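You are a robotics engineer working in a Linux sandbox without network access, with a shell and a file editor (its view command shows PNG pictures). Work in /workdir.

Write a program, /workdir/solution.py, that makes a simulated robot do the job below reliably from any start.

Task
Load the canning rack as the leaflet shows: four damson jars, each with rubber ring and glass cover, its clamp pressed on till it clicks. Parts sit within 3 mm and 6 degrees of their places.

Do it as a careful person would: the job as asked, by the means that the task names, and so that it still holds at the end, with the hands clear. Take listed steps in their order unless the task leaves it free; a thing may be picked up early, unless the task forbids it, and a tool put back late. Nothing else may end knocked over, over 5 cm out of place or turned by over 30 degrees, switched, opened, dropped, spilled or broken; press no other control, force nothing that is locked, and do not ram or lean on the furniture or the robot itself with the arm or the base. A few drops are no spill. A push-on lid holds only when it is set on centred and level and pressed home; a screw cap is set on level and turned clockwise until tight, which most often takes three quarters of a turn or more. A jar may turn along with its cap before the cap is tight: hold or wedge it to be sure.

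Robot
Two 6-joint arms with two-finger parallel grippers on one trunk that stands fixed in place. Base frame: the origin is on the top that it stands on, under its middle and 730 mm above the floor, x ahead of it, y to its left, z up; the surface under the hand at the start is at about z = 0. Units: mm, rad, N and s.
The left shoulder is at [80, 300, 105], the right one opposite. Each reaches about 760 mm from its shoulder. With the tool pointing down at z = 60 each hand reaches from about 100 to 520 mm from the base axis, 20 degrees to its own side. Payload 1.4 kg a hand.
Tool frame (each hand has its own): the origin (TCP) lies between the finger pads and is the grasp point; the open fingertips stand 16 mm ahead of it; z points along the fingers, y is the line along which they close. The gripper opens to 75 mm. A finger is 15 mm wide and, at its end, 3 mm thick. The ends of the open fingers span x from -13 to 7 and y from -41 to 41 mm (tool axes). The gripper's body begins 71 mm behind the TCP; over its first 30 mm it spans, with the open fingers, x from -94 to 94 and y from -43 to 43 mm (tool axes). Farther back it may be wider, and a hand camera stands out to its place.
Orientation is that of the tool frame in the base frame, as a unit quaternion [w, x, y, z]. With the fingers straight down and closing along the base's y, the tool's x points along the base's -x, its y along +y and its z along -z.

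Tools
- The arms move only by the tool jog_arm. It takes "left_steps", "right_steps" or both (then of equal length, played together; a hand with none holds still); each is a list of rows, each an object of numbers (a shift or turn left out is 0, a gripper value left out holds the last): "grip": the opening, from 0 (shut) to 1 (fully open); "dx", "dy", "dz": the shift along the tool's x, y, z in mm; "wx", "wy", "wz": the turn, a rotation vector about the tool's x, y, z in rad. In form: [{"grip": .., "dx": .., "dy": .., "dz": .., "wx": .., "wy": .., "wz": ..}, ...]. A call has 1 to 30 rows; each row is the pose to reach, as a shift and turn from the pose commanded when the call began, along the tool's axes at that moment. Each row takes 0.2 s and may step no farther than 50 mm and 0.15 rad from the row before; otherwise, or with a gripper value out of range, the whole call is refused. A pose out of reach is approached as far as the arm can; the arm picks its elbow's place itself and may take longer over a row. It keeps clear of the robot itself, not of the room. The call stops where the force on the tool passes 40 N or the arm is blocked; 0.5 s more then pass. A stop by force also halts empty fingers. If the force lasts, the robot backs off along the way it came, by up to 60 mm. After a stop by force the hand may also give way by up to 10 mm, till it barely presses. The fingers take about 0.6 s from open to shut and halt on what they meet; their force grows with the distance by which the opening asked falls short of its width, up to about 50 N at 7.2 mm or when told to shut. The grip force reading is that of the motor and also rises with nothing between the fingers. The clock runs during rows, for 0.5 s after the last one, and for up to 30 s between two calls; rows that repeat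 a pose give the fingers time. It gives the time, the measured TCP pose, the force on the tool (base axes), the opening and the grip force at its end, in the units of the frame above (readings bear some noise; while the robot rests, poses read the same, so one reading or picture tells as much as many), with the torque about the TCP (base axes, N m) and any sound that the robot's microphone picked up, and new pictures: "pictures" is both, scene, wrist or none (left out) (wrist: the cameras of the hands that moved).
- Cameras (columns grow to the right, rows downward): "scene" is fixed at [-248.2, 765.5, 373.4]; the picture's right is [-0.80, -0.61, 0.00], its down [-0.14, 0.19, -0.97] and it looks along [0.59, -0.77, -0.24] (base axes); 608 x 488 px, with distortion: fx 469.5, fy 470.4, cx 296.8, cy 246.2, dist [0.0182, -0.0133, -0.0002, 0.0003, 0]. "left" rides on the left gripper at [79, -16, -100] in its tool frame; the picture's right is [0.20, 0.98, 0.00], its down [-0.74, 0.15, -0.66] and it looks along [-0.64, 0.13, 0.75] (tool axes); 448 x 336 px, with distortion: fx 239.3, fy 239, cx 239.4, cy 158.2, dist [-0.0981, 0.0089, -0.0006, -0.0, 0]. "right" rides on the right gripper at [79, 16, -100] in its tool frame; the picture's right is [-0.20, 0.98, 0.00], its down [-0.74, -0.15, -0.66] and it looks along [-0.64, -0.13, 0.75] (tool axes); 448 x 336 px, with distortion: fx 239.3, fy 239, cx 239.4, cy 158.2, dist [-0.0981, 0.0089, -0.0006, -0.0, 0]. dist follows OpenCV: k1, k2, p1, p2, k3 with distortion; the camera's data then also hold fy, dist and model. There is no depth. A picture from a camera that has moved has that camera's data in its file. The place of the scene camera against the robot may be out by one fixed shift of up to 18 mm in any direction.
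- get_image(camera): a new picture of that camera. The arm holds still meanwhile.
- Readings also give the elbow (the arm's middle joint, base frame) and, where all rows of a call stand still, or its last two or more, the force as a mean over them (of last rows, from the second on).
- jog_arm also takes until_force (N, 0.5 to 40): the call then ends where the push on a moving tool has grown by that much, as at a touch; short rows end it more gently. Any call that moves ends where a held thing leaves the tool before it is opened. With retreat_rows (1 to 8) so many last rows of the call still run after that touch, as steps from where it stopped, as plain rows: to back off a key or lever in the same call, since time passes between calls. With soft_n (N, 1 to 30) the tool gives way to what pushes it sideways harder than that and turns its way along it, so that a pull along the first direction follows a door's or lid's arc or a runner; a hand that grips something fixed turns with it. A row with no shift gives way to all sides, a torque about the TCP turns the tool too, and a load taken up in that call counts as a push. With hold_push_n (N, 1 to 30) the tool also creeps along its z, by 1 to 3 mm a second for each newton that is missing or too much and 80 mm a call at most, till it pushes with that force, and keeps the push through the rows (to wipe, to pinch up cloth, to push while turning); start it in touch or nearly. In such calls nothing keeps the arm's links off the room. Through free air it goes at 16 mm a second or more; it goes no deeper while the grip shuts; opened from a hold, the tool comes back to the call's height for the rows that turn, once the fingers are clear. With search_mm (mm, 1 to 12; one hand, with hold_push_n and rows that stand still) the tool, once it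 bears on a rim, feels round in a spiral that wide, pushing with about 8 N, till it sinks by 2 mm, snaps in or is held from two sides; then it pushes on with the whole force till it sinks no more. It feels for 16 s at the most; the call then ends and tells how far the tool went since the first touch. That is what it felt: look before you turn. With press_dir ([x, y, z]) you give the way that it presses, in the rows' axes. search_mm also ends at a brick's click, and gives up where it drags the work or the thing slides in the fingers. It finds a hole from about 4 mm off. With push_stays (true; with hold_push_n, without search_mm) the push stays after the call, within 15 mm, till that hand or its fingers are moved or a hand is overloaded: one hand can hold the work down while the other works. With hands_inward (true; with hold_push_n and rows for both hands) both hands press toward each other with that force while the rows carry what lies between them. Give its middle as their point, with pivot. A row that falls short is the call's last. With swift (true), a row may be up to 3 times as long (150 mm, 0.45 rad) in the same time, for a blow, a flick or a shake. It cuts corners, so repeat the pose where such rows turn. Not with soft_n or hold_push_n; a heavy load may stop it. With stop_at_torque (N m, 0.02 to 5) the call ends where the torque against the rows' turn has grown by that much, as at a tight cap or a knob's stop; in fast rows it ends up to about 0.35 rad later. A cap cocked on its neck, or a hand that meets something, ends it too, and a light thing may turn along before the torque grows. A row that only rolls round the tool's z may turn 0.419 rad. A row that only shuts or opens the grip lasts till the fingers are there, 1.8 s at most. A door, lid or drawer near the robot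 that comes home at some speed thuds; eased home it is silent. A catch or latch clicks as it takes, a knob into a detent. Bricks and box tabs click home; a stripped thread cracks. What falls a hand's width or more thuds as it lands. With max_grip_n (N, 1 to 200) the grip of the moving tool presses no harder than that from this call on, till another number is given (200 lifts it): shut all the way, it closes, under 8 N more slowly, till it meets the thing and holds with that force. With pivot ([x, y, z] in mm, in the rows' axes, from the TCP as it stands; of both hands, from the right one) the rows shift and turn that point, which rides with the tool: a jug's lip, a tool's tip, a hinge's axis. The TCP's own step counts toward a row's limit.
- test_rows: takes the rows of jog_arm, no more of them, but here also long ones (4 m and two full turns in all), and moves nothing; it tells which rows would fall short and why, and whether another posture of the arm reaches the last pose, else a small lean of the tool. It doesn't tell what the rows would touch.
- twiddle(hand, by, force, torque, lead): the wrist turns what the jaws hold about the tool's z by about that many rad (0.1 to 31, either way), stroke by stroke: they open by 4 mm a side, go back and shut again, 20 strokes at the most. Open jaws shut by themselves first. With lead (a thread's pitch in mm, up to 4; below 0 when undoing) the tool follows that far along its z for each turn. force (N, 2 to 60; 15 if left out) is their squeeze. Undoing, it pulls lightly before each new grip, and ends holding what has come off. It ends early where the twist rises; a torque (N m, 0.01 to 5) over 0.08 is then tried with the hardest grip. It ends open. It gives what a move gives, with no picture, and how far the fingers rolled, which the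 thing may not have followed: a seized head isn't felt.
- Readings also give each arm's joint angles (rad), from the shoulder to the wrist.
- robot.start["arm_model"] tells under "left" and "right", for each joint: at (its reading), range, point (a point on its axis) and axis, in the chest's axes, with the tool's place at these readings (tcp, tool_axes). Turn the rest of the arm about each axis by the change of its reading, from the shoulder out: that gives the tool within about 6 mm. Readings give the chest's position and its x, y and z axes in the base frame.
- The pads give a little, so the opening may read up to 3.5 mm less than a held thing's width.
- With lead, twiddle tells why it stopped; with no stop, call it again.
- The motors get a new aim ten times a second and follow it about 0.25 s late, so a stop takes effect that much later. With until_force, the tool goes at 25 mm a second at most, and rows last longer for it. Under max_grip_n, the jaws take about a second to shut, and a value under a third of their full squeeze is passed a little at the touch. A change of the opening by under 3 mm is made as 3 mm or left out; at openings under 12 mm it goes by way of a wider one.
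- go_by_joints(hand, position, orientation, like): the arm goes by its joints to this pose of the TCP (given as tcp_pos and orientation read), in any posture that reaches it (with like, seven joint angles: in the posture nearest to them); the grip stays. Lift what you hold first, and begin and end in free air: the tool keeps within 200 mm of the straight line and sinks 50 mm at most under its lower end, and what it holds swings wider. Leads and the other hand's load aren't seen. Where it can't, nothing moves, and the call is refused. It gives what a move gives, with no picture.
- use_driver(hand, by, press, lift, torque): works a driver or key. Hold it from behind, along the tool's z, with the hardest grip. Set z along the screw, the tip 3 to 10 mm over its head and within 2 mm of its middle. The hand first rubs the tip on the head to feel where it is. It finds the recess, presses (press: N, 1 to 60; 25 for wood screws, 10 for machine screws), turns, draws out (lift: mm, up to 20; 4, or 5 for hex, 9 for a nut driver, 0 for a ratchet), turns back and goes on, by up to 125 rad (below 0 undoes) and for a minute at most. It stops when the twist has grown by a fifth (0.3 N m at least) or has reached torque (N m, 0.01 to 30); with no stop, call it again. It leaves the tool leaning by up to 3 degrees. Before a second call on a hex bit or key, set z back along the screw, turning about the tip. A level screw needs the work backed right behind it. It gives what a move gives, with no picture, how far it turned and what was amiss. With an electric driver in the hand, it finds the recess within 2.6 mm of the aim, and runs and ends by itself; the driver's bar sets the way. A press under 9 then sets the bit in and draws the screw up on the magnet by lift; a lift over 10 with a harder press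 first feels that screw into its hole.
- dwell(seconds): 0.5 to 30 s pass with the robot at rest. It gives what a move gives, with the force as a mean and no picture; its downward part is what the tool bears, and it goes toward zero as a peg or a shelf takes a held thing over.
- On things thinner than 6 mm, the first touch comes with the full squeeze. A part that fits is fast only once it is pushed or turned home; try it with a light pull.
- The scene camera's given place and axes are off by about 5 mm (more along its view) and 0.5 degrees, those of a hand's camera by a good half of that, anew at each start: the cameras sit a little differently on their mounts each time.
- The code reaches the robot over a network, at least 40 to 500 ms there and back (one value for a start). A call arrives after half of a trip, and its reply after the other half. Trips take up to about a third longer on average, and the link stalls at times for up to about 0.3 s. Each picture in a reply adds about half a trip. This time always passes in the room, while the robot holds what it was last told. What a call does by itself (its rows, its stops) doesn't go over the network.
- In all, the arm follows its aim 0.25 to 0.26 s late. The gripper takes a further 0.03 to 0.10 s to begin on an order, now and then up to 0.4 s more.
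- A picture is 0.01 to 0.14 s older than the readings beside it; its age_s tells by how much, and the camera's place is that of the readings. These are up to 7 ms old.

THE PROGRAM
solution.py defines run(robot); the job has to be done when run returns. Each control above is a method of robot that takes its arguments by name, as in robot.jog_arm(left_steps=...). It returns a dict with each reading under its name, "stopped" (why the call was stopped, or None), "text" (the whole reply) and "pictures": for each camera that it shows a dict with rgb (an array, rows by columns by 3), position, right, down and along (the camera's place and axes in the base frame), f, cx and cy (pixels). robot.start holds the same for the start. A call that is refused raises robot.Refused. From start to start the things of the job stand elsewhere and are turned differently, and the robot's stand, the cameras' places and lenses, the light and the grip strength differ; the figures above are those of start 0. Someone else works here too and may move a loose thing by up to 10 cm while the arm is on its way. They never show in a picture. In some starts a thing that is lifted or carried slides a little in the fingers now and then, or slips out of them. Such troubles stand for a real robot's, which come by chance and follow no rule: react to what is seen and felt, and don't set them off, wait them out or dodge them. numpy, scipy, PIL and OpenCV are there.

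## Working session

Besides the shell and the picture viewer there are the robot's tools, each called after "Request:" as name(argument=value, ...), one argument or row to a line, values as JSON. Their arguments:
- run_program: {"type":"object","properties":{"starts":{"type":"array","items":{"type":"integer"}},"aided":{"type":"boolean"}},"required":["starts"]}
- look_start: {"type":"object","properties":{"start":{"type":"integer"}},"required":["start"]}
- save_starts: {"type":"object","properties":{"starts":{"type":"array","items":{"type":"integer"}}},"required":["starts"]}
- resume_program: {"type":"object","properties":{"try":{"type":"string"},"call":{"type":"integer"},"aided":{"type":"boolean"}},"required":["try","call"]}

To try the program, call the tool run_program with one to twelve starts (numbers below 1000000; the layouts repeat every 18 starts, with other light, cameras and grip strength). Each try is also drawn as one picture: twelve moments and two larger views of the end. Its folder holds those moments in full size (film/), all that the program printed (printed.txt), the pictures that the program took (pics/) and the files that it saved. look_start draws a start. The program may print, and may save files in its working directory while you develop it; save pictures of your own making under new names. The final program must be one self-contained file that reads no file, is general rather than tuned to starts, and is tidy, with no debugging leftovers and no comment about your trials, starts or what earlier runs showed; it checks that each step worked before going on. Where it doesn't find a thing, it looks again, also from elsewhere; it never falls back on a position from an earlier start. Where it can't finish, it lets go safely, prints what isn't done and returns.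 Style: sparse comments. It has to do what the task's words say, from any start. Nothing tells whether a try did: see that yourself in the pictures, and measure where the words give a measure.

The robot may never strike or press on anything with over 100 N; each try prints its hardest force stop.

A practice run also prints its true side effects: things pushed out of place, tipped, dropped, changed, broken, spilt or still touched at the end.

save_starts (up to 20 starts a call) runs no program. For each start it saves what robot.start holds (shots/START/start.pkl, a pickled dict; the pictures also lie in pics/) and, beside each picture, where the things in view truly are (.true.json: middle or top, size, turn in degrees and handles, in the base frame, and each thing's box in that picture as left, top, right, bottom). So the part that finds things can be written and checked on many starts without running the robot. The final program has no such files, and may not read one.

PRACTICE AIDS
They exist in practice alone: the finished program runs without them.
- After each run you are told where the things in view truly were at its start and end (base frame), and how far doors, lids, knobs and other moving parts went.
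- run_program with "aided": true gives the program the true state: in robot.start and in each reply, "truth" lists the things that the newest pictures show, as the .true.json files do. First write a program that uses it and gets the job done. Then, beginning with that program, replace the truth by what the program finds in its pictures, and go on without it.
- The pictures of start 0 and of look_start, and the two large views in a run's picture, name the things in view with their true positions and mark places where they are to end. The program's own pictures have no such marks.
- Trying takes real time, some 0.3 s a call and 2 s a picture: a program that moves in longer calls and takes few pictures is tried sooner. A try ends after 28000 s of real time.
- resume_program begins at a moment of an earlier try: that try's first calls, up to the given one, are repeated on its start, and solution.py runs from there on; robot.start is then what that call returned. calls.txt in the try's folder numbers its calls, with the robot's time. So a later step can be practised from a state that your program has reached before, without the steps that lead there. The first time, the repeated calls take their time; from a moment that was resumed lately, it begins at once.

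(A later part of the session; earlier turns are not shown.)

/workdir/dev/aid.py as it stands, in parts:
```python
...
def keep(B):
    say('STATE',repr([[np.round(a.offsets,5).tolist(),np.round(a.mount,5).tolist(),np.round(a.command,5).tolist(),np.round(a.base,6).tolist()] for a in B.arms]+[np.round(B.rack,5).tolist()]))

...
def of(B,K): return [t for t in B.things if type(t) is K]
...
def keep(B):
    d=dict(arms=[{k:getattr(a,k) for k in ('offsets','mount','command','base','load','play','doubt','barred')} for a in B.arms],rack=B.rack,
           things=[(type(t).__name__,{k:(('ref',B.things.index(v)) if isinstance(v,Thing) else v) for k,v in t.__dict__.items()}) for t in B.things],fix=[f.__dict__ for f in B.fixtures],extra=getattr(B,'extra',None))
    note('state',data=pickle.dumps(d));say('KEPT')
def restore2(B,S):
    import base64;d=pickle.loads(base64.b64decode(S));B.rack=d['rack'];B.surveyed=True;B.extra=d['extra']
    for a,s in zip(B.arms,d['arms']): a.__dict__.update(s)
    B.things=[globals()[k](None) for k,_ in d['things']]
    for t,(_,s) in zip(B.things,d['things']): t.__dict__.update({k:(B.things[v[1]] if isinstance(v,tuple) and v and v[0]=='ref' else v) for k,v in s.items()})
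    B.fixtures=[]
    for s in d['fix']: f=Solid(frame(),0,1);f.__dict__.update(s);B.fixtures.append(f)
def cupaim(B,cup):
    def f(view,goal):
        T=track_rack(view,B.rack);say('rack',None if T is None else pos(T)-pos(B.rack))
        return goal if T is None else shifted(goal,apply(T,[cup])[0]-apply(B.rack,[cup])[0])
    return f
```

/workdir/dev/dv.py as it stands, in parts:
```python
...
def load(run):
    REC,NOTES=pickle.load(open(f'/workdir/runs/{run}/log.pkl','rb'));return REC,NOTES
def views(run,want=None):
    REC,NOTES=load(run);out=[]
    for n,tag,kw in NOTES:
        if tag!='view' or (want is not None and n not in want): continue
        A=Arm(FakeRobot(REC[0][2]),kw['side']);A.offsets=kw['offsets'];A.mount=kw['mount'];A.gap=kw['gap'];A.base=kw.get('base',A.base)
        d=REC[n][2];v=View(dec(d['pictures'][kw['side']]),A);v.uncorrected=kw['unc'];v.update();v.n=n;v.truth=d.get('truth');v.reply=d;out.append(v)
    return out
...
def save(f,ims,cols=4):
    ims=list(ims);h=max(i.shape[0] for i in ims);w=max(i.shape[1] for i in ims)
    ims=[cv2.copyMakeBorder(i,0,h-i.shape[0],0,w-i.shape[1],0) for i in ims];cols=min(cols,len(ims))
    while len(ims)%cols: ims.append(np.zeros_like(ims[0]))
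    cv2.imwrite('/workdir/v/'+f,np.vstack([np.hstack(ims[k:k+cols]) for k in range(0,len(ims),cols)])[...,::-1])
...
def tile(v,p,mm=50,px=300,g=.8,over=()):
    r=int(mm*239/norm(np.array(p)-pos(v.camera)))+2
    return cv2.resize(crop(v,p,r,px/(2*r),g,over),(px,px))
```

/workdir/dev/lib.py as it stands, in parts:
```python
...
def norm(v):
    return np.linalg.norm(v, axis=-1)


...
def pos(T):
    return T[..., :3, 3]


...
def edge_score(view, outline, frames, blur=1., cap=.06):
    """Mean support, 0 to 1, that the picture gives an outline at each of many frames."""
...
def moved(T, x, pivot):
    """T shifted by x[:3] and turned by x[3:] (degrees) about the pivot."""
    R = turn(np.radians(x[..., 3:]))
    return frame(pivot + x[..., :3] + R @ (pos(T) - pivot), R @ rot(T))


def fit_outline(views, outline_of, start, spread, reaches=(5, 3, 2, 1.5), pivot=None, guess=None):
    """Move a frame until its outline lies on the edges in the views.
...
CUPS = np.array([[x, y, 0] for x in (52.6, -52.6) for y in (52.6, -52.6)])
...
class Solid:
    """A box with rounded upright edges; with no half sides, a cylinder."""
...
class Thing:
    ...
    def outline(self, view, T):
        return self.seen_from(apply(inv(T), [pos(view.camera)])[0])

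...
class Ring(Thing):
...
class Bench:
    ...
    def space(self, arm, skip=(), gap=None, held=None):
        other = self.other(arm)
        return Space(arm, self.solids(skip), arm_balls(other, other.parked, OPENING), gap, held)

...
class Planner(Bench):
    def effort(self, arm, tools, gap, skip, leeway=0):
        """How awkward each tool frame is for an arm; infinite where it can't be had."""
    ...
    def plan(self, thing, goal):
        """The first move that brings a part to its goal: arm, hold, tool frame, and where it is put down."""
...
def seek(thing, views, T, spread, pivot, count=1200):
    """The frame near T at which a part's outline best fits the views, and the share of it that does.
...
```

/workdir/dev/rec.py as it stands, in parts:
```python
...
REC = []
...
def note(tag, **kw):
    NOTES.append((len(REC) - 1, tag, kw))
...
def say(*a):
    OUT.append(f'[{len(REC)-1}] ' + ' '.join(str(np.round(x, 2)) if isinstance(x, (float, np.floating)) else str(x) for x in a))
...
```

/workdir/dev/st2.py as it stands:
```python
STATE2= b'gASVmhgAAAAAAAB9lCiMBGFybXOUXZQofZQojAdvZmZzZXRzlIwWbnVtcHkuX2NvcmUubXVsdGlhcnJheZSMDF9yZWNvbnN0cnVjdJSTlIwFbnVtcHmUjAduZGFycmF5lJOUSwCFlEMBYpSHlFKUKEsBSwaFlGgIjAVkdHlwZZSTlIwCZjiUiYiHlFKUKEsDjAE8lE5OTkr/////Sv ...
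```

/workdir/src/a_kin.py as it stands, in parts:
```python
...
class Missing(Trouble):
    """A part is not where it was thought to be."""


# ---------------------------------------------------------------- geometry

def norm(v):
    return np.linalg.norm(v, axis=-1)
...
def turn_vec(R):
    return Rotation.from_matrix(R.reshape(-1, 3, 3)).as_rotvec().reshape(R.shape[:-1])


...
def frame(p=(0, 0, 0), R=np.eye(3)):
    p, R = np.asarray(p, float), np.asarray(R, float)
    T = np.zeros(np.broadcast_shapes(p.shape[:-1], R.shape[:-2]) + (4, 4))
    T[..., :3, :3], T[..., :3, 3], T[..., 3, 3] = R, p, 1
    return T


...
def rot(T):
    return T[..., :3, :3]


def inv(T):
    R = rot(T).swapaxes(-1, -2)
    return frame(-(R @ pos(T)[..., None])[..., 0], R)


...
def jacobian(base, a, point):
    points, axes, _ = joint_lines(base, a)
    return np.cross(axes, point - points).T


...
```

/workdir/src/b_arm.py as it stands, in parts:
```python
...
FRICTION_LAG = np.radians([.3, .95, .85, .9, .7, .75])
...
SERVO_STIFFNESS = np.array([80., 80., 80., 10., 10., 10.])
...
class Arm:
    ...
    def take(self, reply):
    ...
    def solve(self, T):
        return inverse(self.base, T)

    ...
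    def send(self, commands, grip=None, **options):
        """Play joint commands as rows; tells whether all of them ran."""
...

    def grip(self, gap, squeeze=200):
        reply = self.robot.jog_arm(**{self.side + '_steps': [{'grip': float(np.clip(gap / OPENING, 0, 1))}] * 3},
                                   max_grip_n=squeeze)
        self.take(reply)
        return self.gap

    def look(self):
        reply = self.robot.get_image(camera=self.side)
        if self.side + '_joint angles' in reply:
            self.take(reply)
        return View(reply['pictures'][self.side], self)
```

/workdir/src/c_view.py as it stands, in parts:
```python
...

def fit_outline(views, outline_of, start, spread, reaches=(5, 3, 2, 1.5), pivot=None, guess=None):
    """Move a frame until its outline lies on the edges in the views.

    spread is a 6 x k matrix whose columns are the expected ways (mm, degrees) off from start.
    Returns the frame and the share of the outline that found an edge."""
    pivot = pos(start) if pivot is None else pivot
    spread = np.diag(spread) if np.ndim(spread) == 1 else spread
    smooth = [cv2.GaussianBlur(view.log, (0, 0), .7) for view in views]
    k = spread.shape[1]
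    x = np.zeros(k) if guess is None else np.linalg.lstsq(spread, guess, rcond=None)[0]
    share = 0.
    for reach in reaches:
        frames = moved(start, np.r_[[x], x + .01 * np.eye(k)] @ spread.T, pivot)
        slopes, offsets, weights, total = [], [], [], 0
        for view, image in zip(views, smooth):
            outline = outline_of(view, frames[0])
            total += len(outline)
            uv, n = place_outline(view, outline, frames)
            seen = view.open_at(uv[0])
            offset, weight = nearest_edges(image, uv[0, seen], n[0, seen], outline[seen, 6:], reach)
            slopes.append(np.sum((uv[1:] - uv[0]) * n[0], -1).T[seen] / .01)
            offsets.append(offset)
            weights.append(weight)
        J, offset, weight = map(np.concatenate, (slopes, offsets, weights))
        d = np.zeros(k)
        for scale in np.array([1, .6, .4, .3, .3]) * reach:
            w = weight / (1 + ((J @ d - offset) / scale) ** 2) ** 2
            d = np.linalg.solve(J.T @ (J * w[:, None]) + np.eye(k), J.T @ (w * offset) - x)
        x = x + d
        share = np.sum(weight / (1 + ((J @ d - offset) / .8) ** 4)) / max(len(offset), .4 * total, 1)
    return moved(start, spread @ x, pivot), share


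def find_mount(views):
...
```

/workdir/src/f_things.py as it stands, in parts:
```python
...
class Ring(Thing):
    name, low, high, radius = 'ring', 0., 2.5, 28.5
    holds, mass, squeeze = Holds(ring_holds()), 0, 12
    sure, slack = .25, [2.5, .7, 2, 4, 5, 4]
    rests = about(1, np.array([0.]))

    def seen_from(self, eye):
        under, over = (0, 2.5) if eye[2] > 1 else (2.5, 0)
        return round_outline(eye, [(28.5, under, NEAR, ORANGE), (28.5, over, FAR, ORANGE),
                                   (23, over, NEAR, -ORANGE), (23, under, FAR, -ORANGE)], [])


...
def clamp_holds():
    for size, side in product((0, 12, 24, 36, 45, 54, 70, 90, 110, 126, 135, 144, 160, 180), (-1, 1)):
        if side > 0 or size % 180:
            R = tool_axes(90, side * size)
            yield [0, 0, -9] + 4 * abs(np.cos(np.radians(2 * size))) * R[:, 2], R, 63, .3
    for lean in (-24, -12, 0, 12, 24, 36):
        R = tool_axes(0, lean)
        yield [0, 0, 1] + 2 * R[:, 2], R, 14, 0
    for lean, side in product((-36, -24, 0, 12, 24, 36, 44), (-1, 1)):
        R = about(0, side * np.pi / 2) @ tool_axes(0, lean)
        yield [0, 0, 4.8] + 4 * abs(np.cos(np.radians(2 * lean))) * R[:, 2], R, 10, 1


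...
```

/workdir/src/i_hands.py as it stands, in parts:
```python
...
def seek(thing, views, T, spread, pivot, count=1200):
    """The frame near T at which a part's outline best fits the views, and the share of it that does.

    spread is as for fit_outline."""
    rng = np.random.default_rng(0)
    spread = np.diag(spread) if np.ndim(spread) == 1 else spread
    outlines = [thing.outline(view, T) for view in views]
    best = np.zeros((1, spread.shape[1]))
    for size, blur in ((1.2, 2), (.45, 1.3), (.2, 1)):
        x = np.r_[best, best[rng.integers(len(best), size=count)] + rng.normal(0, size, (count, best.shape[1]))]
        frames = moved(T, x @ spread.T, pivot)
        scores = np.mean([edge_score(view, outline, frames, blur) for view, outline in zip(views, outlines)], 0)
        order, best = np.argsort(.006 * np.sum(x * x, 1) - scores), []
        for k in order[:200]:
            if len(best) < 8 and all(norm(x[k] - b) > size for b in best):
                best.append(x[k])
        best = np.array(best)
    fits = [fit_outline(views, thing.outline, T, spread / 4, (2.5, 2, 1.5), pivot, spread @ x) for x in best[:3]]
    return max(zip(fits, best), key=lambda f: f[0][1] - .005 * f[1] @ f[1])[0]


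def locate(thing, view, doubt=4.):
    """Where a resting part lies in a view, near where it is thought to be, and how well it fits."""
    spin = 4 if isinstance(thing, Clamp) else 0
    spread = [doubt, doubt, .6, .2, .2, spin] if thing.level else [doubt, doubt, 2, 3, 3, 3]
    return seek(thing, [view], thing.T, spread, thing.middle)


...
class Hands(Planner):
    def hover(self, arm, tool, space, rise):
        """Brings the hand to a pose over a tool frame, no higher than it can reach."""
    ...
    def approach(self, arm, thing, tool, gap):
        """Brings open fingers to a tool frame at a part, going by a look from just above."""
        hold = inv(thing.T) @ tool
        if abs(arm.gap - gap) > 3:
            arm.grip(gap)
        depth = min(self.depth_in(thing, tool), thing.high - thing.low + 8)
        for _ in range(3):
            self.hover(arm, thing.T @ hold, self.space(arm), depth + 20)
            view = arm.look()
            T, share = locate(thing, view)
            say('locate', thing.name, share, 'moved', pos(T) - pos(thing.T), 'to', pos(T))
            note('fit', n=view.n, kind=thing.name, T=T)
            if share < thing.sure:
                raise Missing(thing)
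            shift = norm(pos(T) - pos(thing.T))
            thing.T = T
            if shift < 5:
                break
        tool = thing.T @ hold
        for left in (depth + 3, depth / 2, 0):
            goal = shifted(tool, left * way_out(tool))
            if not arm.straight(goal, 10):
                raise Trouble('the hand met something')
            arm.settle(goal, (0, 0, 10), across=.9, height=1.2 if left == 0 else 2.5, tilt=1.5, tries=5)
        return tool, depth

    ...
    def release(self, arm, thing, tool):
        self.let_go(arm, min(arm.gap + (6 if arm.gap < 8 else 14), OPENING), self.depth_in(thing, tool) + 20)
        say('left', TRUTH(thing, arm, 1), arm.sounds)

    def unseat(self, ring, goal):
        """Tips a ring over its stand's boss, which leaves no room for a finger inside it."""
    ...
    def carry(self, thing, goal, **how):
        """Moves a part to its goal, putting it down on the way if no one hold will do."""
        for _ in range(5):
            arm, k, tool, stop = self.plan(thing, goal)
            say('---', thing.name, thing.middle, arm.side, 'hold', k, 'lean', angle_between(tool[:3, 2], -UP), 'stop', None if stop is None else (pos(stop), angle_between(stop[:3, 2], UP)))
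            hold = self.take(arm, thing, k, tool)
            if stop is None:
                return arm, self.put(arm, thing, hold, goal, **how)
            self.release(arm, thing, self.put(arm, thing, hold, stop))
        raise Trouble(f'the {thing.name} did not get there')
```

```bash
cd /workdir && cat dev/aid.py dev/e18.py dev/build.sh dev/state2.sh dev/o.sh dev/rec.py; cat dev/dv.py; cat dev/ringv.py; cat dev/fits.py; ls dev runs
```

```text
class Tr:
    def __init__(s,t):
        s.t=t;s.name=t['name'];s.c=np.array(t['centre'],float)
    def solid(s):
        if 'jar' in s.name and 'cover' not in s.name: return Solid(frame(s.c),-40,36,30 if s.t['tilt']<5 else 45)
        return Solid(frame(s.c),-30,15 if 'clamp' in s.name else 5,36 if 'clamp' in s.name else 29)
def alltruth():
    out={}
    for name,kw,d in REC:
        for t in d.get('truth') or []:
            if t['name'] in('damson jar','rubber sealing ring','glass jar cover','spring clamp'): out[t['name'],tuple(np.round(np.array(t['centre'])/8))]=t
    return [Tr(t) for t in out.values()]
def near(robot,name,p):
    L=[t for t in robot.truth if t['name']==name];t=min(L,key=lambda t:norm(np.array(t['centre'])-p));return t
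def tt(t): return f"{t['centre']} tilt {t['tilt']} yaw {t['yaw']} z {t['foot_top_z']} size {t['size']}"
def keep(B):
    say('STATE',repr([[np.round(a.offsets,5).tolist(),np.round(a.mount,5).tolist(),np.round(a.command,5).tolist(),np.round(a.base,6).tolist()] for a in B.arms]+[np.round(B.rack,5).tolist()]))

def heading(A,p): return np.degrees(np.arctan2(p[1]-300*A.sign,p[0]-60))
def restore(B,S):
    for a,s in zip(B.arms,S):
        a.offsets,a.mount,a.command,a.base=map(np.array,s);a.doubt=.3
    B.rack=np.array(S[2]);B.surveyed=True
def snap(robot,A,name,tag=''):
    v=A.look();t=near(robot,name,pos(A.pose));say(tag,'tcp',pos(A.pose),'gap',A.gap,'F',A.force,tt(t),A.sounds);A.sounds='';return t
def goto(B,A,G,skip=(),held=None):
    a=A.solve(G)
    if A.room(a)<0: raise Trouble(f'no ik {np.degrees(a)}')
    B.travel(A,a,Space(A,B.solids(skip),B.other(A),held=held));A.settle(G)
def rackerr(B,A):
    T=sight_rack(A.look(),B.rack);return B.rack if T is None else T
def closeups(B,A,p,n=4,dist=(125,150),slant=65):
    ch=B.vantages(A,p,dist,slant,(30,20),6000,10)
    cams=pos(forward(A.base,ch)@A.mount);pk=[int(np.argmax(cams[:,2]))]
    while len(pk)<n: pk.append(int(np.argmax(norm(cams[:,None]-cams[pk]).min(1))))
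    for k in pk: B.look_from(A,[ch[k]])
NAMES={'jar':'damson jar','ring':'rubber sealing ring','cover':'glass jar cover','clamp':'spring clamp'}
def TRUTH(thing,arm,look=0):
    if not arm.robot.truth: return ''
    if look: arm.look()
    L=[t for t in arm.robot.truth if t['name']==NAMES[thing.name]]
    if not L: return 'TRUE none'
    t=min(L,key=lambda t:norm(np.array(t['centre'])-pos(arm.pose)));return f"TRUE {t['centre']} t{t['tilt']} y{t['yaw']}"
def at(B,K,c,R=np.eye(3)):
    t=K(None);t.T=frame(np.array(c,float)-R@t.centre,R);B.things.append(t);return t
def furnish(B,rx,ry):
    for x,y in product((-85,15),(-190,-285)): at(B,Ring,[rx+x,ry+y,27.25]);B.fixtures.append(Solid(frame([rx+x,ry+y,0]),12,31,21.3))
    for x,y in (-85,395),(15,395),(115,295),(115,195): at(B,Cover,[rx+x,ry+y,28.5]);B.fixtures.append(Solid(frame([rx+x,ry+y,0]),12,26,19))
def of(B,K): return [t for t in B.things if type(t) is K]
def lying(yaw,s=1): return about(2,np.radians(yaw))@about(0,-s*np.pi/2)

def keep(B):
    d=dict(arms=[{k:getattr(a,k) for k in ('offsets','mount','command','base','load','play','doubt','barred')} for a in B.arms],rack=B.rack,
           things=[(type(t).__name__,{k:(('ref',B.things.index(v)) if isinstance(v,Thing) else v) for k,v in t.__dict__.items()}) for t in B.things],fix=[f.__dict__ for f in B.fixtures],extra=getattr(B,'extra',None))
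    note('state',data=pickle.dumps(d));say('KEPT')
def restore2(B,S):
    import base64;d=pickle.loads(base64.b64decode(S));B.rack=d['rack'];B.surveyed=True;B.extra=d['extra']
    for a,s in zip(B.arms,d['arms']): a.__dict__.update(s)
    B.things=[globals()[k](None) for k,_ in d['things']]
    for t,(_,s) in zip(B.things,d['things']): t.__dict__.update({k:(B.things[v[1]] if isinstance(v,tuple) and v and v[0]=='ref' else v) for k,v in s.items()})
    B.fixtures=[]
    for s in d['fix']: f=Solid(frame(),0,1);f.__dict__.update(s);B.fixtures.append(f)
def cupaim(B,cup):
    def f(view,goal):
        T=track_rack(view,B.rack);say('rack',None if T is None else pos(T)-pos(B.rack))
        return goal if T is None else shifted(goal,apply(T,[cup])[0]-apply(B.rack,[cup])[0])
    return f
def run(robot):
    B=Hands(robot);restore2(B,STATE2)
    B.fixtures[:4]=[Solid(frame(pos(r.T)*[1,1,0]),12,29.5,33) for r in of(B,Ring)]
    for ring,cup in zip(of(B,Ring),CUPS):
      try:
        goal=B.rack@frame(cup+[0,0,74])
        B.unseat(ring,goal)
        arm,tool=B.carry(ring,goal,aim=cupaim(B,cup),deeper=0)
        B.release(arm,ring,tool);ring.T=B.rack@frame(cup+[0,0,65])
      except Trouble as e: say('TROUBLE',repr(e))
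      keep(B)
#!/bin/sh
# build.sh [main file]: dev build
cd /workdir
if [ -n "$1" ]; then cat $(ls src/*.py | grep -v z_run) "$@" dev/rec.py > solution.py; else cat src/*.py dev/rec.py > solution.py; fi
cat src/*.py > dev/lib.py
python3 -m py_compile solution.py
#!/bin/sh
# state2.sh run call -> dev/st2.py   (call = number in out.txt)
cd /workdir; python3 -c "
import pickle,base64
R,N=pickle.load(open('runs/$1/log.pkl','rb'));print('STATE2=',base64.b64encode([k['data'] for n,t,k in N if t=='state' and n==$2][-1]))" > dev/st2.py
#!/bin/sh
grep -v STATE /workdir/runs/$1/out.txt | sed 's/ size.*//; s/; the commanded.*one//; s/stopped in row//; s/  */ /g; s/\.0\([],]\)/\1/g' | cut -c1-${2:-200}


# ---- dev recorder
import pickle, sys, time, traceback
np.set_printoptions(precision=2, suppress=True, linewidth=200)
REC = []
class Rec:
    def __init__(s, robot):
        s.r = robot; s.start = robot.start; s.Refused = robot.Refused; s.truth = robot.start.get('truth'); s.n = 0
        REC.append(('start', {}, s.slim(robot.start)))
    def slim(s, d):
        d = dict(d)
        d['pictures'] = {c: dict(p, rgb=cv2.imencode('.png', np.asarray(p['rgb']))[1]) for c, p in (d.get('pictures') or {}).items()}
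        return d
    def __getattr__(s, name):
        def call(**kw):
            d = getattr(s.r, name)(**kw); s.n += 1
            REC.append((name, kw, s.slim(d)))
            if d.get('truth'): s.truth = d['truth']
            return d
        return call
NOTES = []
def note(tag, **kw):
    NOTES.append((len(REC) - 1, tag, kw))
OUT = []
def say(*a):
    OUT.append(f'[{len(REC)-1}] ' + ' '.join(str(np.round(x, 2)) if isinstance(x, (float, np.floating)) else str(x) for x in a))
_init = View.__init__
def _vinit(self, picture, arm):
    _init(self, picture, arm); self.n = len(REC) - 1
    note('view', side=arm.side, unc=self.uncorrected, offsets=arm.offsets.copy(), mount=arm.mount.copy(), base=arm.base.copy(), gap=arm.gap)
View.__init__ = _vinit
_run = run
def run(robot):
    t0 = time.process_time()
    try: _run(Rec(robot))
    except Exception:
        OUT.append(traceback.format_exc()); print(traceback.format_exc()[-900:])
    OUT.append(f'cpu {time.process_time()-t0:.0f}')
    pickle.dump((REC, NOTES), open('log.pkl', 'wb')); open('out.txt', 'w').write('\n'.join(OUT) + '\n')
import sys,pickle,types
sys.path.insert(0,'/workdir/dev')
from lib import *
np.set_printoptions(precision=2, suppress=True, linewidth=200)
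def dec(p): return dict(p,rgb=cv2.imdecode(p['rgb'],1)) if np.ndim(p['rgb'])<3 else p
class FakeRobot:
    def __init__(s,start): s.start=start
def load(run):
    REC,NOTES=pickle.load(open(f'/workdir/runs/{run}/log.pkl','rb'));return REC,NOTES
def views(run,want=None):
    REC,NOTES=load(run);out=[]
    for n,tag,kw in NOTES:
        if tag!='view' or (want is not None and n not in want): continue
        A=Arm(FakeRobot(REC[0][2]),kw['side']);A.offsets=kw['offsets'];A.mount=kw['mount'];A.gap=kw['gap'];A.base=kw.get('base',A.base)
        d=REC[n][2];v=View(dec(d['pictures'][kw['side']]),A);v.uncorrected=kw['unc'];v.update();v.n=n;v.truth=d.get('truth');v.reply=d;out.append(v)
    return out
def shot(s,side):
    st=pickle.load(open(f'/workdir/shots/{s}/start.pkl','rb'));A=Arm(FakeRobot(st),side);return View(st['pictures'][side],A)
def poly(im,uv,col=(0,255,0),sc=1,closed=True,o=(0,0)):
    cv2.polylines(im,[np.round(((np.clip(uv,-3000,3000)-o+.5)*sc-.5)*8).astype(np.int32)],closed,col,1,cv2.LINE_AA,3)
def dotsat(im,uv,col=(0,255,0),sc=1,o=(0,0),r=1):
    for p in np.reshape(uv,(-1,2)): cv2.circle(im,tuple(np.round(((np.clip(p,-3000,3000)-o+.5)*sc-.5)*8).astype(int).tolist()),int(r*8),col,-1,cv2.LINE_AA,3)
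def big(rgb,sc,gamma=1): return cv2.resize((255*(rgb/255.)**gamma).astype(np.uint8),None,fx=sc,fy=sc,interpolation=cv2.INTER_CUBIC)
def label(im,t,at=(3,14)): cv2.putText(im,str(t),at,0,0.5,(255,255,0),1);return im
def save(f,ims,cols=4):
    ims=list(ims);h=max(i.shape[0] for i in ims);w=max(i.shape[1] for i in ims)
    ims=[cv2.copyMakeBorder(i,0,h-i.shape[0],0,w-i.shape[1],0) for i in ims];cols=min(cols,len(ims))
    while len(ims)%cols: ims.append(np.zeros_like(ims[0]))
    cv2.imwrite('/workdir/v/'+f,np.vstack([np.hstack(ims[k:k+cols]) for k in range(0,len(ims),cols)])[...,::-1])
def grid(im,sc,o=(0,0),step=20):
    for x in range(-(-int(o[0])//step)*step,int(o[0]+im.shape[1]/sc),step):
        X=int((x-o[0]+.5)*sc);cv2.line(im,(X,0),(X,8),(255,255,0));cv2.putText(im,str(x),(X+2,18),0,.35,(255,255,0))
        for y in range(-(-int(o[1])//step)*step,int(o[1]+im.shape[0]/sc),step):
            Y=int((y-o[1]+.5)*sc);cv2.circle(im,(X,Y),1,(255,255,0),-1);cv2.putText(im,str(y),(2,Y),0,.35,(255,255,0))
    return im
def crop(v,p,r=45,sc=5,g=.8,over=()):
    c=v.project(np.array(p,float));o=np.round(c-r).astype(int)
    im=cv2.copyMakeBorder(v.rgb,400,400,400,400,0)[o[1]+400:o[1]+400+2*r,o[0]+400:o[0]+400+2*r]
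    im=big(im,sc,g)
    for th,T,col in over:
        ol=th.outline(v,T);uv=v.project(apply(T,ol[:,:3]));dotsat(im,uv[v.open_at(uv)],col,sc,o,1)
    return label(im,v.n)
def tile(v,p,mm=50,px=300,g=.8,over=()):
    r=int(mm*239/norm(np.array(p)-pos(v.camera)))+2
    return cv2.resize(crop(v,p,r,px/(2*r),g,over),(px,px))
import sys;sys.path.insert(0,'/workdir/dev')
from fits import *
run=sys.argv[1];name={'ring':'seal','cover':'cover','clamp':'clamp','jar':'damson'}[sys.argv[2]];want=set(map(int,sys.argv[3:]))
REC,N=load(run);F={kw['n']:kw for n,t,kw in N if t=='fit'}
ims=[]
for v in views(run,want):
    f=F.get(v.n);t=min([t for t in v.truth if name in t['name']],key=lambda t:norm(np.array(t['centre'])-pos(v.tool)))
    ims.append(tile(v,t['centre'],55,400,.8,[(K[f['kind']](None),f['T'],(0,255,0))] if f else []))
save('a.png',ims,4)
import sys
sys.path.insert(0,'/workdir/dev')
from dv import *
K={'jar':Jar,'ring':Ring,'cover':Cover,'clamp':Clamp}
def show(run,kind=None,lo=0,hi=10**9,out='a.png',px=380,cols=4,mm=55,g=.75,mx=12):
    REC,N=load(run);F=[kw for n,t,kw in N if t=='fit' and (kind in (None,kw['kind'])) and lo<=kw['n']<=hi][:mx]
    V={v.n:v for v in views(run,{f['n'] for f in F})};ims=[]
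    for f in F:
        th=K[f['kind']](f['T']);ims.append(tile(V[f['n']],th.middle,mm,px,g,[(th,th.T,(0,255,0))]))
    save(out,ims,cols)
if __name__=='__main__':
    a=sys.argv;show(a[1],None if a[2]=='-' else a[2],*map(int,a[3:5]))
dev:
aid.py
base0.py
build.sh
cal0.py
cal1.py
cal2.py
dv.py
e1.py
e10.py
e11.py
e12.py
e13.py
e14.py
e15.py
e16.py
e17.py
e18.py
e2.py
e3.py
e4.py
e5.py
e6.py
e7.py
e8.py
e9.py
fing.py
fits.py
lib.py
mont.py
o.sh
p1.py
p2.py
p3.py
p4.py
p5.py
p6.py
p7.py
p8.py
p9.py
plot.py
prof.py
rack0.py
rec.py
ringv.py
src_v0
st.py
st2.py
state.sh
state2.sh
t.py

runs:
002_start1
003_start1
004_start1
004_start19
005_start0
005_start1
005_start19
005_start2
006_start1
007_start1
008_start3
009_start2
010_start2
011_start13
011_start3
011_start4
011_start9
012_start2
013_start2
014_start2
014_start4
015_start2
016_start2
017_start2
018_start2
019_start2
020_start2
021_start2
022_start2
023_start2
024_start2
```

```bash
cd /workdir && dev/o.sh 024_start2 | cut -c1-260 | head -120
```

```text
[0] unseat 2.87 right [0. 1. 0.]
[4] locate ring 0.6 moved [ 0.59 -0.23 0.05] to [ 292.59 -190.23 26.05]
[22] tipped 56.8 TRUE [292, -192, 33] t15 y-90.0
[24] shifted 56.8 [-1.17 0.06 -0.16] TRUE [290, -201, 32] t15 y-91.0
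[27] leaning [ 292.58 -200.53 27.3 ] TRUE [290, -201, 27] t29 y-91.0
[27] --- ring [ 292.58 -200.53 27.3 ] right hold 5 lean 25.57 stop None
[30] locate ring 0.35 moved [-0.77 -0.09 -0.11] to [ 291.82 -200.03 26.09]
[34] shut 5.9 off [-0.09 0.51 -0.61] [ 0.01 -0.05 -0.06] TRUE [290, -200, 28] t27 y-94.0
[38] in hand 0.39 [-1.29 0.04 -0.19] [ 0. 1.87 -0.98] gap 5.9 at [431.06 52.64 115.99] TRUE [429, 53, 117] t9 y-3.0
[38] rack [-0.45 -0.84 0.14]
[43] entry True [-0.08 0.07 0.54] want [431.15 51.87 92.08] TRUE [429, 53, 99] t7 y-4.0
[45] down [0.1 0.3 1.84] [-1.4 -1.6 -1.2] TRUE [429, 53, 96] t7 y-4.0
[48] left TRUE [430, 52, 83] t0 y-4.0 
[48] KEPT
[48] unseat 2.74 right [-0. -1. 0.]
[51] locate ring 0.54 moved [ 2. -1.49 0.04] to [ 294. -286.49 26.04]
[57] tipped 56.8 TRUE [290, -285, 33] t15 y-91.0
[59] shifted 56.8 [-2.18 -2.24 0.32] TRUE [290, -279, 33] t16 y-91.0
[62] leaning [ 294.01 -276.19 27.29] TRUE [287, -280, 26] t27 y-95.0
[62] --- ring [ 294.01 -276.19 27.29] right hold 2 lean 24.15 stop None
[65] locate ring 0.32 moved [-0.7 -1.72 -0.22] to [ 293.31 -278.49 25.97]
[75] shut 0.0 off [ 0.31 -0.2 -2.01] [ 0.52 0.41 -0.69] TRUE [292, -290, 30] t8 y-81.0
[77] TROUBLE Missing(<<run_path>.Ring object at 0x7f2538db3890>)
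[77] KEPT
[77] unseat 2.39 right [0. 1. 0.]
[81] locate ring 0.61 moved [ 0.47 -1.05 0.03] to [ 392.47 -191.05 26.03]
[89] tipped 56.8 TRUE [392, -192, 32] t15 y-90.0
[91] shifted 56.8 [-3.27 3.1 -0.67] TRUE [388, -199, 31] t16 y-91.0
[94] leaning [ 392.46 -201.35 27.28] TRUE [387, -197, 26] t29 y-86.0
[94] --- ring [ 392.46 -201.35 27.28] right hold 3 lean 27.26 stop None
[97] locate ring 0.22 moved [-1.13 1.01 -0.26] to [ 391.34 -199.75 25.92]
[97] TROUBLE Missing(<<run_path>.Ring object at 0x7f2538db39d0>)
[97] KEPT
[97] unseat 2.26 right [0. 1. 0.]
[101] locate ring 0.52 moved [ 0.27 -1.01 0. ] to [ 392.27 -286.01 26. ]
[121] tipped 56.8 TRUE [390, -285, 33] t15 y-89.0
[123] shifted 56.8 [-0.69 0.83 0.95] TRUE [392, -295, 33] t15 y-89.0
[126] leaning [ 392.26 -296.31 27.25] TRUE [392, -295, 27] t28 y-90.0
[126] --- ring [ 392.26 -296.31 27.25] right hold 1 lean 28.0 stop None
[129] locate ring 0.59 moved [-1.22 0.55 0.09] to [ 391.04 -295.17 26.24]
[144] shut 6.0 off [0.09 0.19 0.04] [-0.07 -0.07 0.24] TRUE [392, -295, 27] t28 y-90.0
[149] in hand 0.3 [ 0. 0.02 -0.16] [ 0.31 -0.31 -0.06] gap 6.0 at [326.99 -52.22 114.11] TRUE [324, -52, 113] t0 y45.0
[149] rack [0.21 0.17 0.31]
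[157] entry True [-0.1 0.24 0.17] want [326.56 -52.26 92.31] TRUE [323, -51, 98] t1 y45.0
[159] down [-0.01 0.39 1.46] [-1.3 -1.7 0.4] TRUE [323, -51, 94] t0 y45.0
[162] left TRUE [325, -52, 83] t0 y45.0 
[162] KEPT
cpu 13
```

```bash
cd /workdir && cat > dev/p10.py <<'E'
import sys;sys.path.insert(0,'/workdir/dev')
from fits import *
run='024_start2';REC,N=load(run);F={kw['n']:kw for n,t,kw in N if t=='fit'}
ims=[]
for v in views(run,{30,38,65,97,129,149,4,51}):
    f=F[v.n];th=Ring(f['T']);t=min([t for t in v.truth if 'seal' in t['name']],key=lambda t:norm(np.array(t['centre'])-pos(v.tool)))
    sp=[4,4,2,7,7,20] if v.n in(30,65,97,129) else [3,3,3,8,8,8] if v.n>30 and v.n!=51 else [4,4,1,1,1,0]
    T,sh=seek(th,[v],th.T,sp,th.middle);th.T=T
    print(v.n,round(sh,2),th.middle,th.tilt,np.degrees(np.arctan2(T[1,2],T[0,2])),t['centre'],t['tilt'])
    ims.append(tile(v,th.middle,45,380,.8,[(th,T,(0,255,0))]))
save('a.png',ims,4)
E
dev/build.sh dev/aid.py dev/st2.py dev/e18.py; python3 dev/p10.py
```

```text
4 0.6 [ 292.59 -190.26   27.4 ] 0.06847075539276534 161.48053682253484 [292.0, -190.0, 27.0] 0
30 0.68 [ 291.55 -201.26   27.34] 28.97004015637526 -105.34856043405362 [290.0, -201.0, 27.0] 29
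38 0.67 [431.6   52.91 116.98] 7.331749792468235 -121.94965065115457 [429.0, 53.0, 117.0] 9
51 0.57 [ 294.65 -286.76   27.29] 0.030089819202334875 -42.380722539833464 [292.0, -285.0, 27.0] 0
65 0.31 [ 292.75 -278.01   26.95] 28.252163348408764 89.18455705751856 [287.0, -280.0, 26.0] 27
97 0.37 [ 390.86 -200.28   26.97] 28.531447149629088 -96.76690877522645 [387.0, -197.0, 26.0] 29
129 0.65 [ 390.78 -295.72   27.45] 28.390382856469117 -93.19836150694546 [392.0, -295.0, 27.0] 28
149 0.33 [326.24 -52.62 113.8 ] 1.358929853755231 41.39567064639429 [324.0, -52.0, 113.0] 0
```

View /workdir/v/a.png

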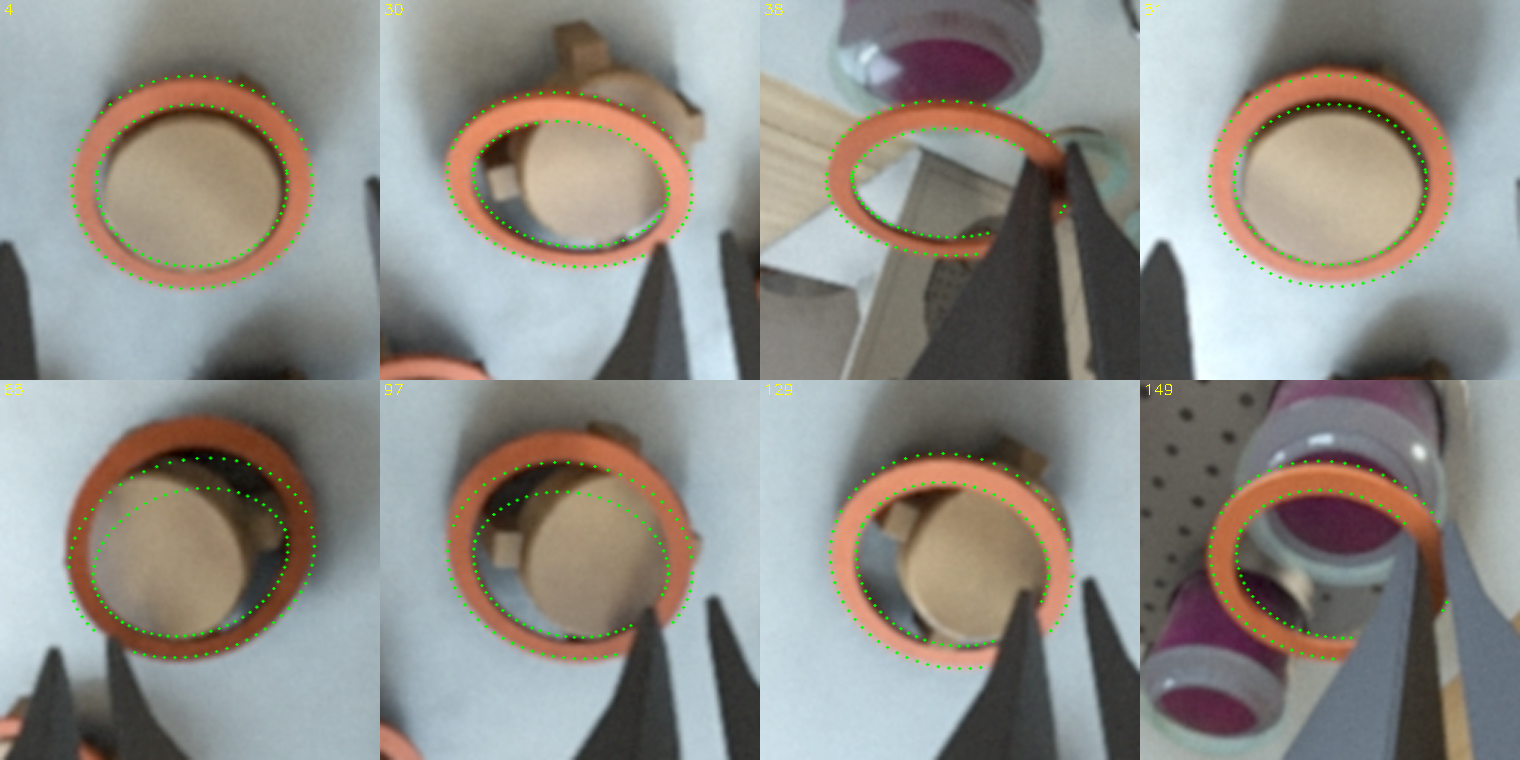

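```bash
cd /workdir && cat dev/p9.py; cat > dev/p10.py <<'E'
import sys;sys.path.insert(0,'/workdir/dev')
from fits import *
run='024_start2';REC,N=load(run);F={kw['n']:kw for n,t,kw in N if t=='fit'}
ims=[]
for v in views(run,{65,97,149}):
    f=F[v.n];th=Ring(f['T']);t=min([t for t in v.truth if 'seal' in t['name']],key=lambda t:norm(np.array(t['centre'])-pos(v.tool)))
    sp=np.array([4,4,2,7,7,20] if v.n in(30,65,97,129) else [3,3,3,8,8,8])
    rng=np.random.default_rng(0);x=rng.normal(0,1.3,(40000,6));fr=moved(th.T,x*sp,th.middle);ol=th.outline(v,th.T)
    for blur in (1,2,3.5):
        s=edge_score(v,ol,fr,blur);k=np.argsort(-s)[:3];print(v.n,blur,edge_score(v,ol,th.T[None],blur),s[k],x[k[0]]*sp)
        T,sh=fit_outline([v],th.outline,fr[k[0]],sp/2,(3,2,1.5));t2=Ring(T);print('   ',sh,t2.middle,t2.tilt,np.degrees(np.arctan2(T[1,2],T[0,2])),t['centre'],t['tilt'],edge_score(v,ol,T[None],blur))
        ims.append(tile(v,th.middle,45,380,.8,[(th,T,(0,255,0))]))
save('a.png',ims,3)
E
python3 dev/p10.py
```

```text
import sys,time
sys.path.insert(0,'/workdir/dev')
from dv import *
import lib
V=[]
for run,want in (('023_start2',None),('018_start2',None)):
    for v in views(run)[::1 if run[:3]=='023' else 3]:
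        L=[t for t in v.truth or [] if 'seal' in t['name']]
        if not L: continue
        t=min(L,key=lambda t:norm(np.array(t['centre'])-pos(v.tool)))
        if norm(np.array(t['centre'])-pos(v.tool))<80: V.append((v,t))
rng=np.random.default_rng(0);ims=[]
def best(v,t):
    r=Ring(None);out=[]
    for k in range(4 if t['tilt']>3 else 1):
        R=about(2,k*np.pi/2)@about(0,np.radians(t['tilt']));T=frame(np.array(t['centre'])+[1.5,0,0]-R@r.centre,R)
        out.append(seek(r,[v],T,[3,3,2,6,6,6],np.array(t['centre']),600))
    return max(out,key=lambda o:o[1])
for name,col in (('R-B',[.5,0,-.5]),('R-G',[.8,-.8,0]),('mix',[1,-1.25,.25])):
    lib.ORANGE=np.array(col);res=[]
    for v,t in V:
        T,sh=best(v,t);r=Ring(T);res.append(np.r_[r.middle-t['centre'],r.tilt-t['tilt'],sh])
        if name=='R-G': ims.append(tile(v,t['centre'],45,320,.8,[(r,T,(0,255,0))]))
    res=np.array(res);print(name,np.median(res,0),res.std(0),res[:,-1].round(2))
save('a.png',ims[:15],5)
65 1 [0.29] [0.82 0.82 0.81] [-4.99 -2.14 -0.24  2.66 -8.04 22.42]
    0.5940073353329655 [ 288.66 -280.58   27.4 ] 26.293460813736743 123.0951062679102 [287.0, -280.0, 26.0] 27 [0.81]
65 2 [0.33] [0.94 0.93 0.93] [ -6.13  -2.4    1.08   5.61 -17.74   9.16]
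    0.5861056505898514 [ 287.07 -280.15   28.11] 31.55707730698069 130.90228013767629 [287.0, -280.0, 26.0] 27 [0.93]
65 3.5 [0.32] [0.93 0.93 0.93] [ -6.13  -2.4    1.08   5.61 -17.74   9.16]
    0.5861056505898514 [ 287.07 -280.15   28.11] 31.55707730698069 130.90228013767629 [287.0, -280.0, 26.0] 27 [0.93]
97 1 [0.25] [0.74 0.73 0.72] [ -1.97   2.38  -2.59  -4.99 -12.03 -20.65]
    0.7363303850222193 [ 388.12 -197.84   24.98] 28.228735142108643 -134.74184524457286 [387.0, -197.0, 26.0] 29 [0.72]
97 2 [0.29] [0.86 0.85 0.85] [ -3.61   1.74  -0.95   1.13   1.66 -47.5 ]
    0.7584959013126041 [ 387.4  -197.93   26.27] 29.30311224747296 -130.74309762447388 [387.0, -197.0, 26.0] 29 [0.84]
97 3.5 [0.26] [0.82 0.81 0.8 ] [ -3.61   1.74  -0.95   1.13   1.66 -47.5 ]
    0.7584959013126041 [ 387.4  -197.93   26.27] 29.30311224747296 -130.74309762447388 [387.0, -197.0, 26.0] 29 [0.8]
149 1 [0.1] [0.4  0.39 0.37] [-0.95  0.57 -2.54  1.5   2.67 -7.15]
    0.3975912818040455 [325.88 -51.32 111.39] 3.5465351288546714 -14.363306943327714 [324.0, -52.0, 113.0] 0 [0.35]
149 2 [0.17] [0.39 0.38 0.38] [-1.45  1.29 -4.7   2.9   0.8  -2.65]
    0.43212266462811677 [325.39 -50.44 109.89] 4.160033058171528 -34.214887855503356 [324.0, -52.0, 113.0] 0 [0.35]
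149 3.5 [0.23] [0.28 0.28 0.27] [-0.45 -0.32 -1.21 -0.54  3.1   1.47]
    0.38800556822498194 [326.18 -52.32 112.92] 3.3921888599223236 8.467980021124587 [324.0, -52.0, 113.0] 0 [0.27]
```

```bash
cd /workdir && python3 - <<'E'
import re
p='src/c_view.py';s=open(p).read()
s=s.replace("def fit_outline(views, outline_of, start, spread, reaches=(5, 3, 2, 1.5), pivot=None, guess=None):","def fit_outline(views, outline_of, start, spread, reaches, pivot, guess, trust=1.):")
s=s.replace("""    spread is a 6 x k matrix whose columns are the expected ways (mm, degrees) off from start.
    Returns the frame and the share of the outline that found an edge.\"\"\"
    pivot = pos(start) if pivot is None else pivot
""","""    spread is a 6 x k matrix whose columns are the expected ways (mm, degrees) off from start, and trust
    weighs the edges against it. Returns the frame and the share of the outline that found an edge.\"\"\"
""")
s=s.replace("    x = np.zeros(k) if guess is None else np.linalg.lstsq(spread, guess, rcond=None)[0]\n    share = 0.\n","    x = np.linalg.lstsq(spread, guess, rcond=None)[0]\n")
s=s.replace("""        x = x + d
        share = np.sum(weight / (1 + ((J @ d - offset) / .8) ** 4)) / max(len(offset), .4 * total, 1)
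    return moved(start, spread @ x, pivot), share""","""        x = x + d
    share = np.sum(weight / (1 + ((J @ d - offset) / .8) ** 4)) / max(len(offset), .4 * total, 1)
    firmness = J.T @ (J * w[:, None])
    x = np.linalg.solve(firmness + np.eye(k) / trust, firmness @ x + x)
    return moved(start, spread @ x, pivot), share""")
open(p,'w').write(s)
p='src/i_hands.py';s=open(p).read()
s=s.replace("fit_outline(views, thing.outline, T, spread / 4, (2.5, 2, 1.5), pivot, spread @ x)","fit_outline(views, thing.outline, T, spread, (2.5, 2, 1.5), pivot, spread @ x, .08)")
open(p,'w').write(s)
E
cat > dev/p10.py <<'E'
import sys;sys.path.insert(0,'/workdir/dev')
from fits import *
run='024_start2';REC,N=load(run);F={kw['n']:kw for n,t,kw in N if t=='fit'}
ims=[]
for v in views(run,{30,38,65,97,129,149,4,51}):
    f=F[v.n];th=Ring(f['T']);t=min([t for t in v.truth if 'seal' in t['name']],key=lambda t:norm(np.array(t['centre'])-pos(v.tool)))
    sp=[4,4,1.5,5,5,20] if v.n in(30,65,97,129) else [3,3,3,8,8,8] if v.n>30 and v.n!=51 else [4,4,1,1,1,0]
    T,sh=seek(th,[v],th.T,sp,th.middle);th.T=T
    print(v.n,round(sh,2),th.middle,th.tilt,np.degrees(np.arctan2(T[1,2],T[0,2])),t['centre'],t['tilt'])
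    if v.n in (65,97,149): ims.append(tile(v,th.middle,40,520,.8,[(th,T,(0,255,0))]))
save('a.png',ims,4)
E
dev/build.sh dev/aid.py dev/st2.py dev/e18.py; python3 dev/p10.py
```

```text
4 0.61 [ 292.52 -190.24   27.48] 0.12747582277559488 159.4152131437293 [292.0, -190.0, 27.0] 0
30 0.81 [ 291.27 -201.33   27.33] 29.7142306286649 -108.46103351796178 [290.0, -201.0, 27.0] 29
38 0.79 [431.42  53.15 117.31] 8.881941326845359 -112.65834777843425 [429.0, 53.0, 117.0] 9
51 0.6 [ 294.7  -286.78   27.21] 0.09681418235769584 -25.466262014210912 [292.0, -285.0, 27.0] 0
65 0.59 [ 288.84 -280.5    27.23] 26.512379957984976 120.44697845928293 [287.0, -280.0, 26.0] 27
97 0.75 [ 387.17 -198.06   27.04] 28.38005857847056 -124.66752067449812 [387.0, -197.0, 26.0] 29
129 0.69 [ 390.81 -295.78   27.4 ] 28.774266214045156 -94.28967123321864 [392.0, -295.0, 27.0] 28
149 0.39 [326.1  -52.75 113.64] 2.534800045219827 22.16892431573537 [324.0, -52.0, 113.0] 0
```

View /workdir/v/a.png

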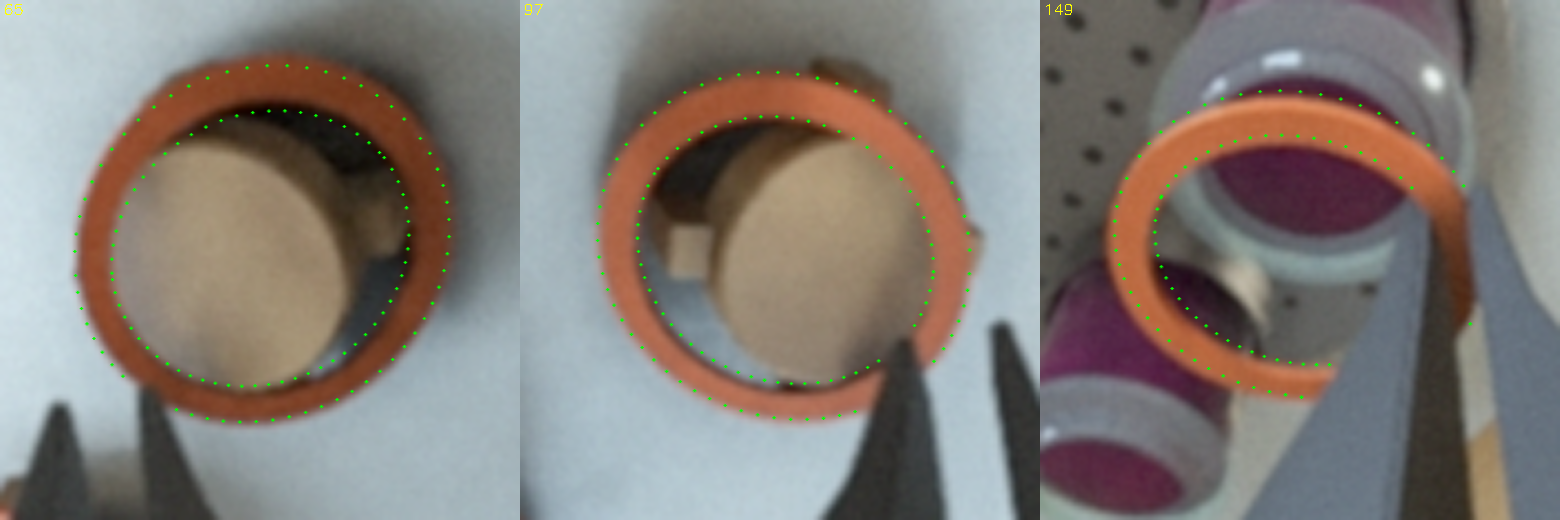

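```bash
cd /workdir && python3 - <<'E'
p='src/a_kin.py';s=open(p).read()
s=s.replace('''    """A part is not where it was thought to be."""
''','''    """A part is not where it was thought to be."""


class Moved(Trouble):
    """A part was found, but lies too differently for the plan."""
''')
open(p,'w').write(s)
p='src/b_arm.py';s=open(p).read()
s=s.replace('''    def grip(self, gap''','''    def press(self, point, newtons):
        """Presses down at a point, each joint aiming as far ahead as its share of the load will bend it."""
        torque = -jacobian(self.base, self.angles, point)[2] / 1000
        lag = FRICTION_LAG * np.tanh(torque / .02)
        self.send([self.read + lag + force * torque / SERVO_STIFFNESS for force in newtons])

    def grip(self, gap''')
open(p,'w').write(s)
p='src/i_hands.py';s=open(p).read()
s=s.replace("[doubt, doubt, 2, 3, 3, 3]","[doubt, doubt, 1.5, 5, 5, 20 if isinstance(thing, Ring) else 5]")
s=s.replace('''        for _ in range(3):
            self.hover(arm, thing.T @ hold, self.space(arm), depth + 20)
            view = arm.look()
            T, share = locate(thing, view)
            say('locate', thing.name, share, 'moved', pos(T) - pos(thing.T), 'to', pos(T))
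            note('fit', n=view.n, kind=thing.name, T=T)
            if share < thing.sure:
                raise Missing(thing)
            shift = norm(pos(T) - pos(thing.T))
            thing.T = T
            if shift < 5:
                break
        tool = thing.T @ hold
''','''        self.hover(arm, tool, self.space(arm), depth + 20)
        view = arm.look()
        T, share = locate(thing, view)
        say('locate', thing.name, share, 'moved', pos(T) - pos(thing.T), 'to', pos(T))
        note('fit', n=view.n, kind=thing.name, T=T)
        if share < thing.sure:
            raise Missing(thing)
        change, thing.T = inv(thing.T) @ T, T
        tool = T @ hold
        if norm(pos(change)) > 5 or norm(turn_vec(rot(change))) > .15 or np.isinf(self.effort(arm, tool[None], gap, [thing], 2)):
            raise Moved(thing)
''')
s=s.replace('''            hold = self.take(arm, thing, k, tool)
''','''            try:
                hold = self.take(arm, thing, k, tool)
            except Moved:
                continue
''').replace('''        for _ in range(5):
            arm, k, tool, stop''','''        for _ in range(8):
            arm, k, tool, stop''')
open(p,'w').write(s)
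p='src/f_things.py';s=open(p).read()
s=s.replace("sure, slack = .25, [2.5, .7, 2, 4, 5, 4]","sure, slack = .33, [2.5, 1, 2, 7, 8, 7]")
s=s.replace("yield [0, 0, 1] + 2 * R[:, 2], R, 14, 0","yield [0, 0, 2 + abs(lean) / 10], R, 14, 0")
open(p,'w').write(s)
E
cat > dev/e19.py <<'E'
def run(robot):
    B=Hands(robot);restore2(B,STATE2)
    B.fixtures[:4]=[Solid(frame(pos(r.T)*[1,1,0]),12,29.5,33) for r in of(B,Ring)]
    for ring,cup in zip(of(B,Ring),CUPS):
      try:
        goal=B.rack@frame(cup+[0,0,74])
        B.unseat(ring,goal)
        arm,tool=B.carry(ring,goal,aim=cupaim(B,cup),deeper=0)
        B.release(arm,ring,tool);ring.T=B.rack@frame(cup+[0,0,65])
      except Trouble as e: say('TROUBLE',repr(e))
    keep(B)
    for cover,cup in zip(of(B,Cover),CUPS):
      try:
        goal=B.rack@frame(cup+[0,0,67.5])
        arm,tool=B.carry(cover,goal,aim=cupaim(B,cup),sunk=2.5)
        B.release(arm,cover,tool)
      except Trouble as e: say('TROUBLE',repr(e))
    keep(B)
E
dev/build.sh dev/aid.py dev/st2.py dev/e19.py
```

```text
(no output)
```

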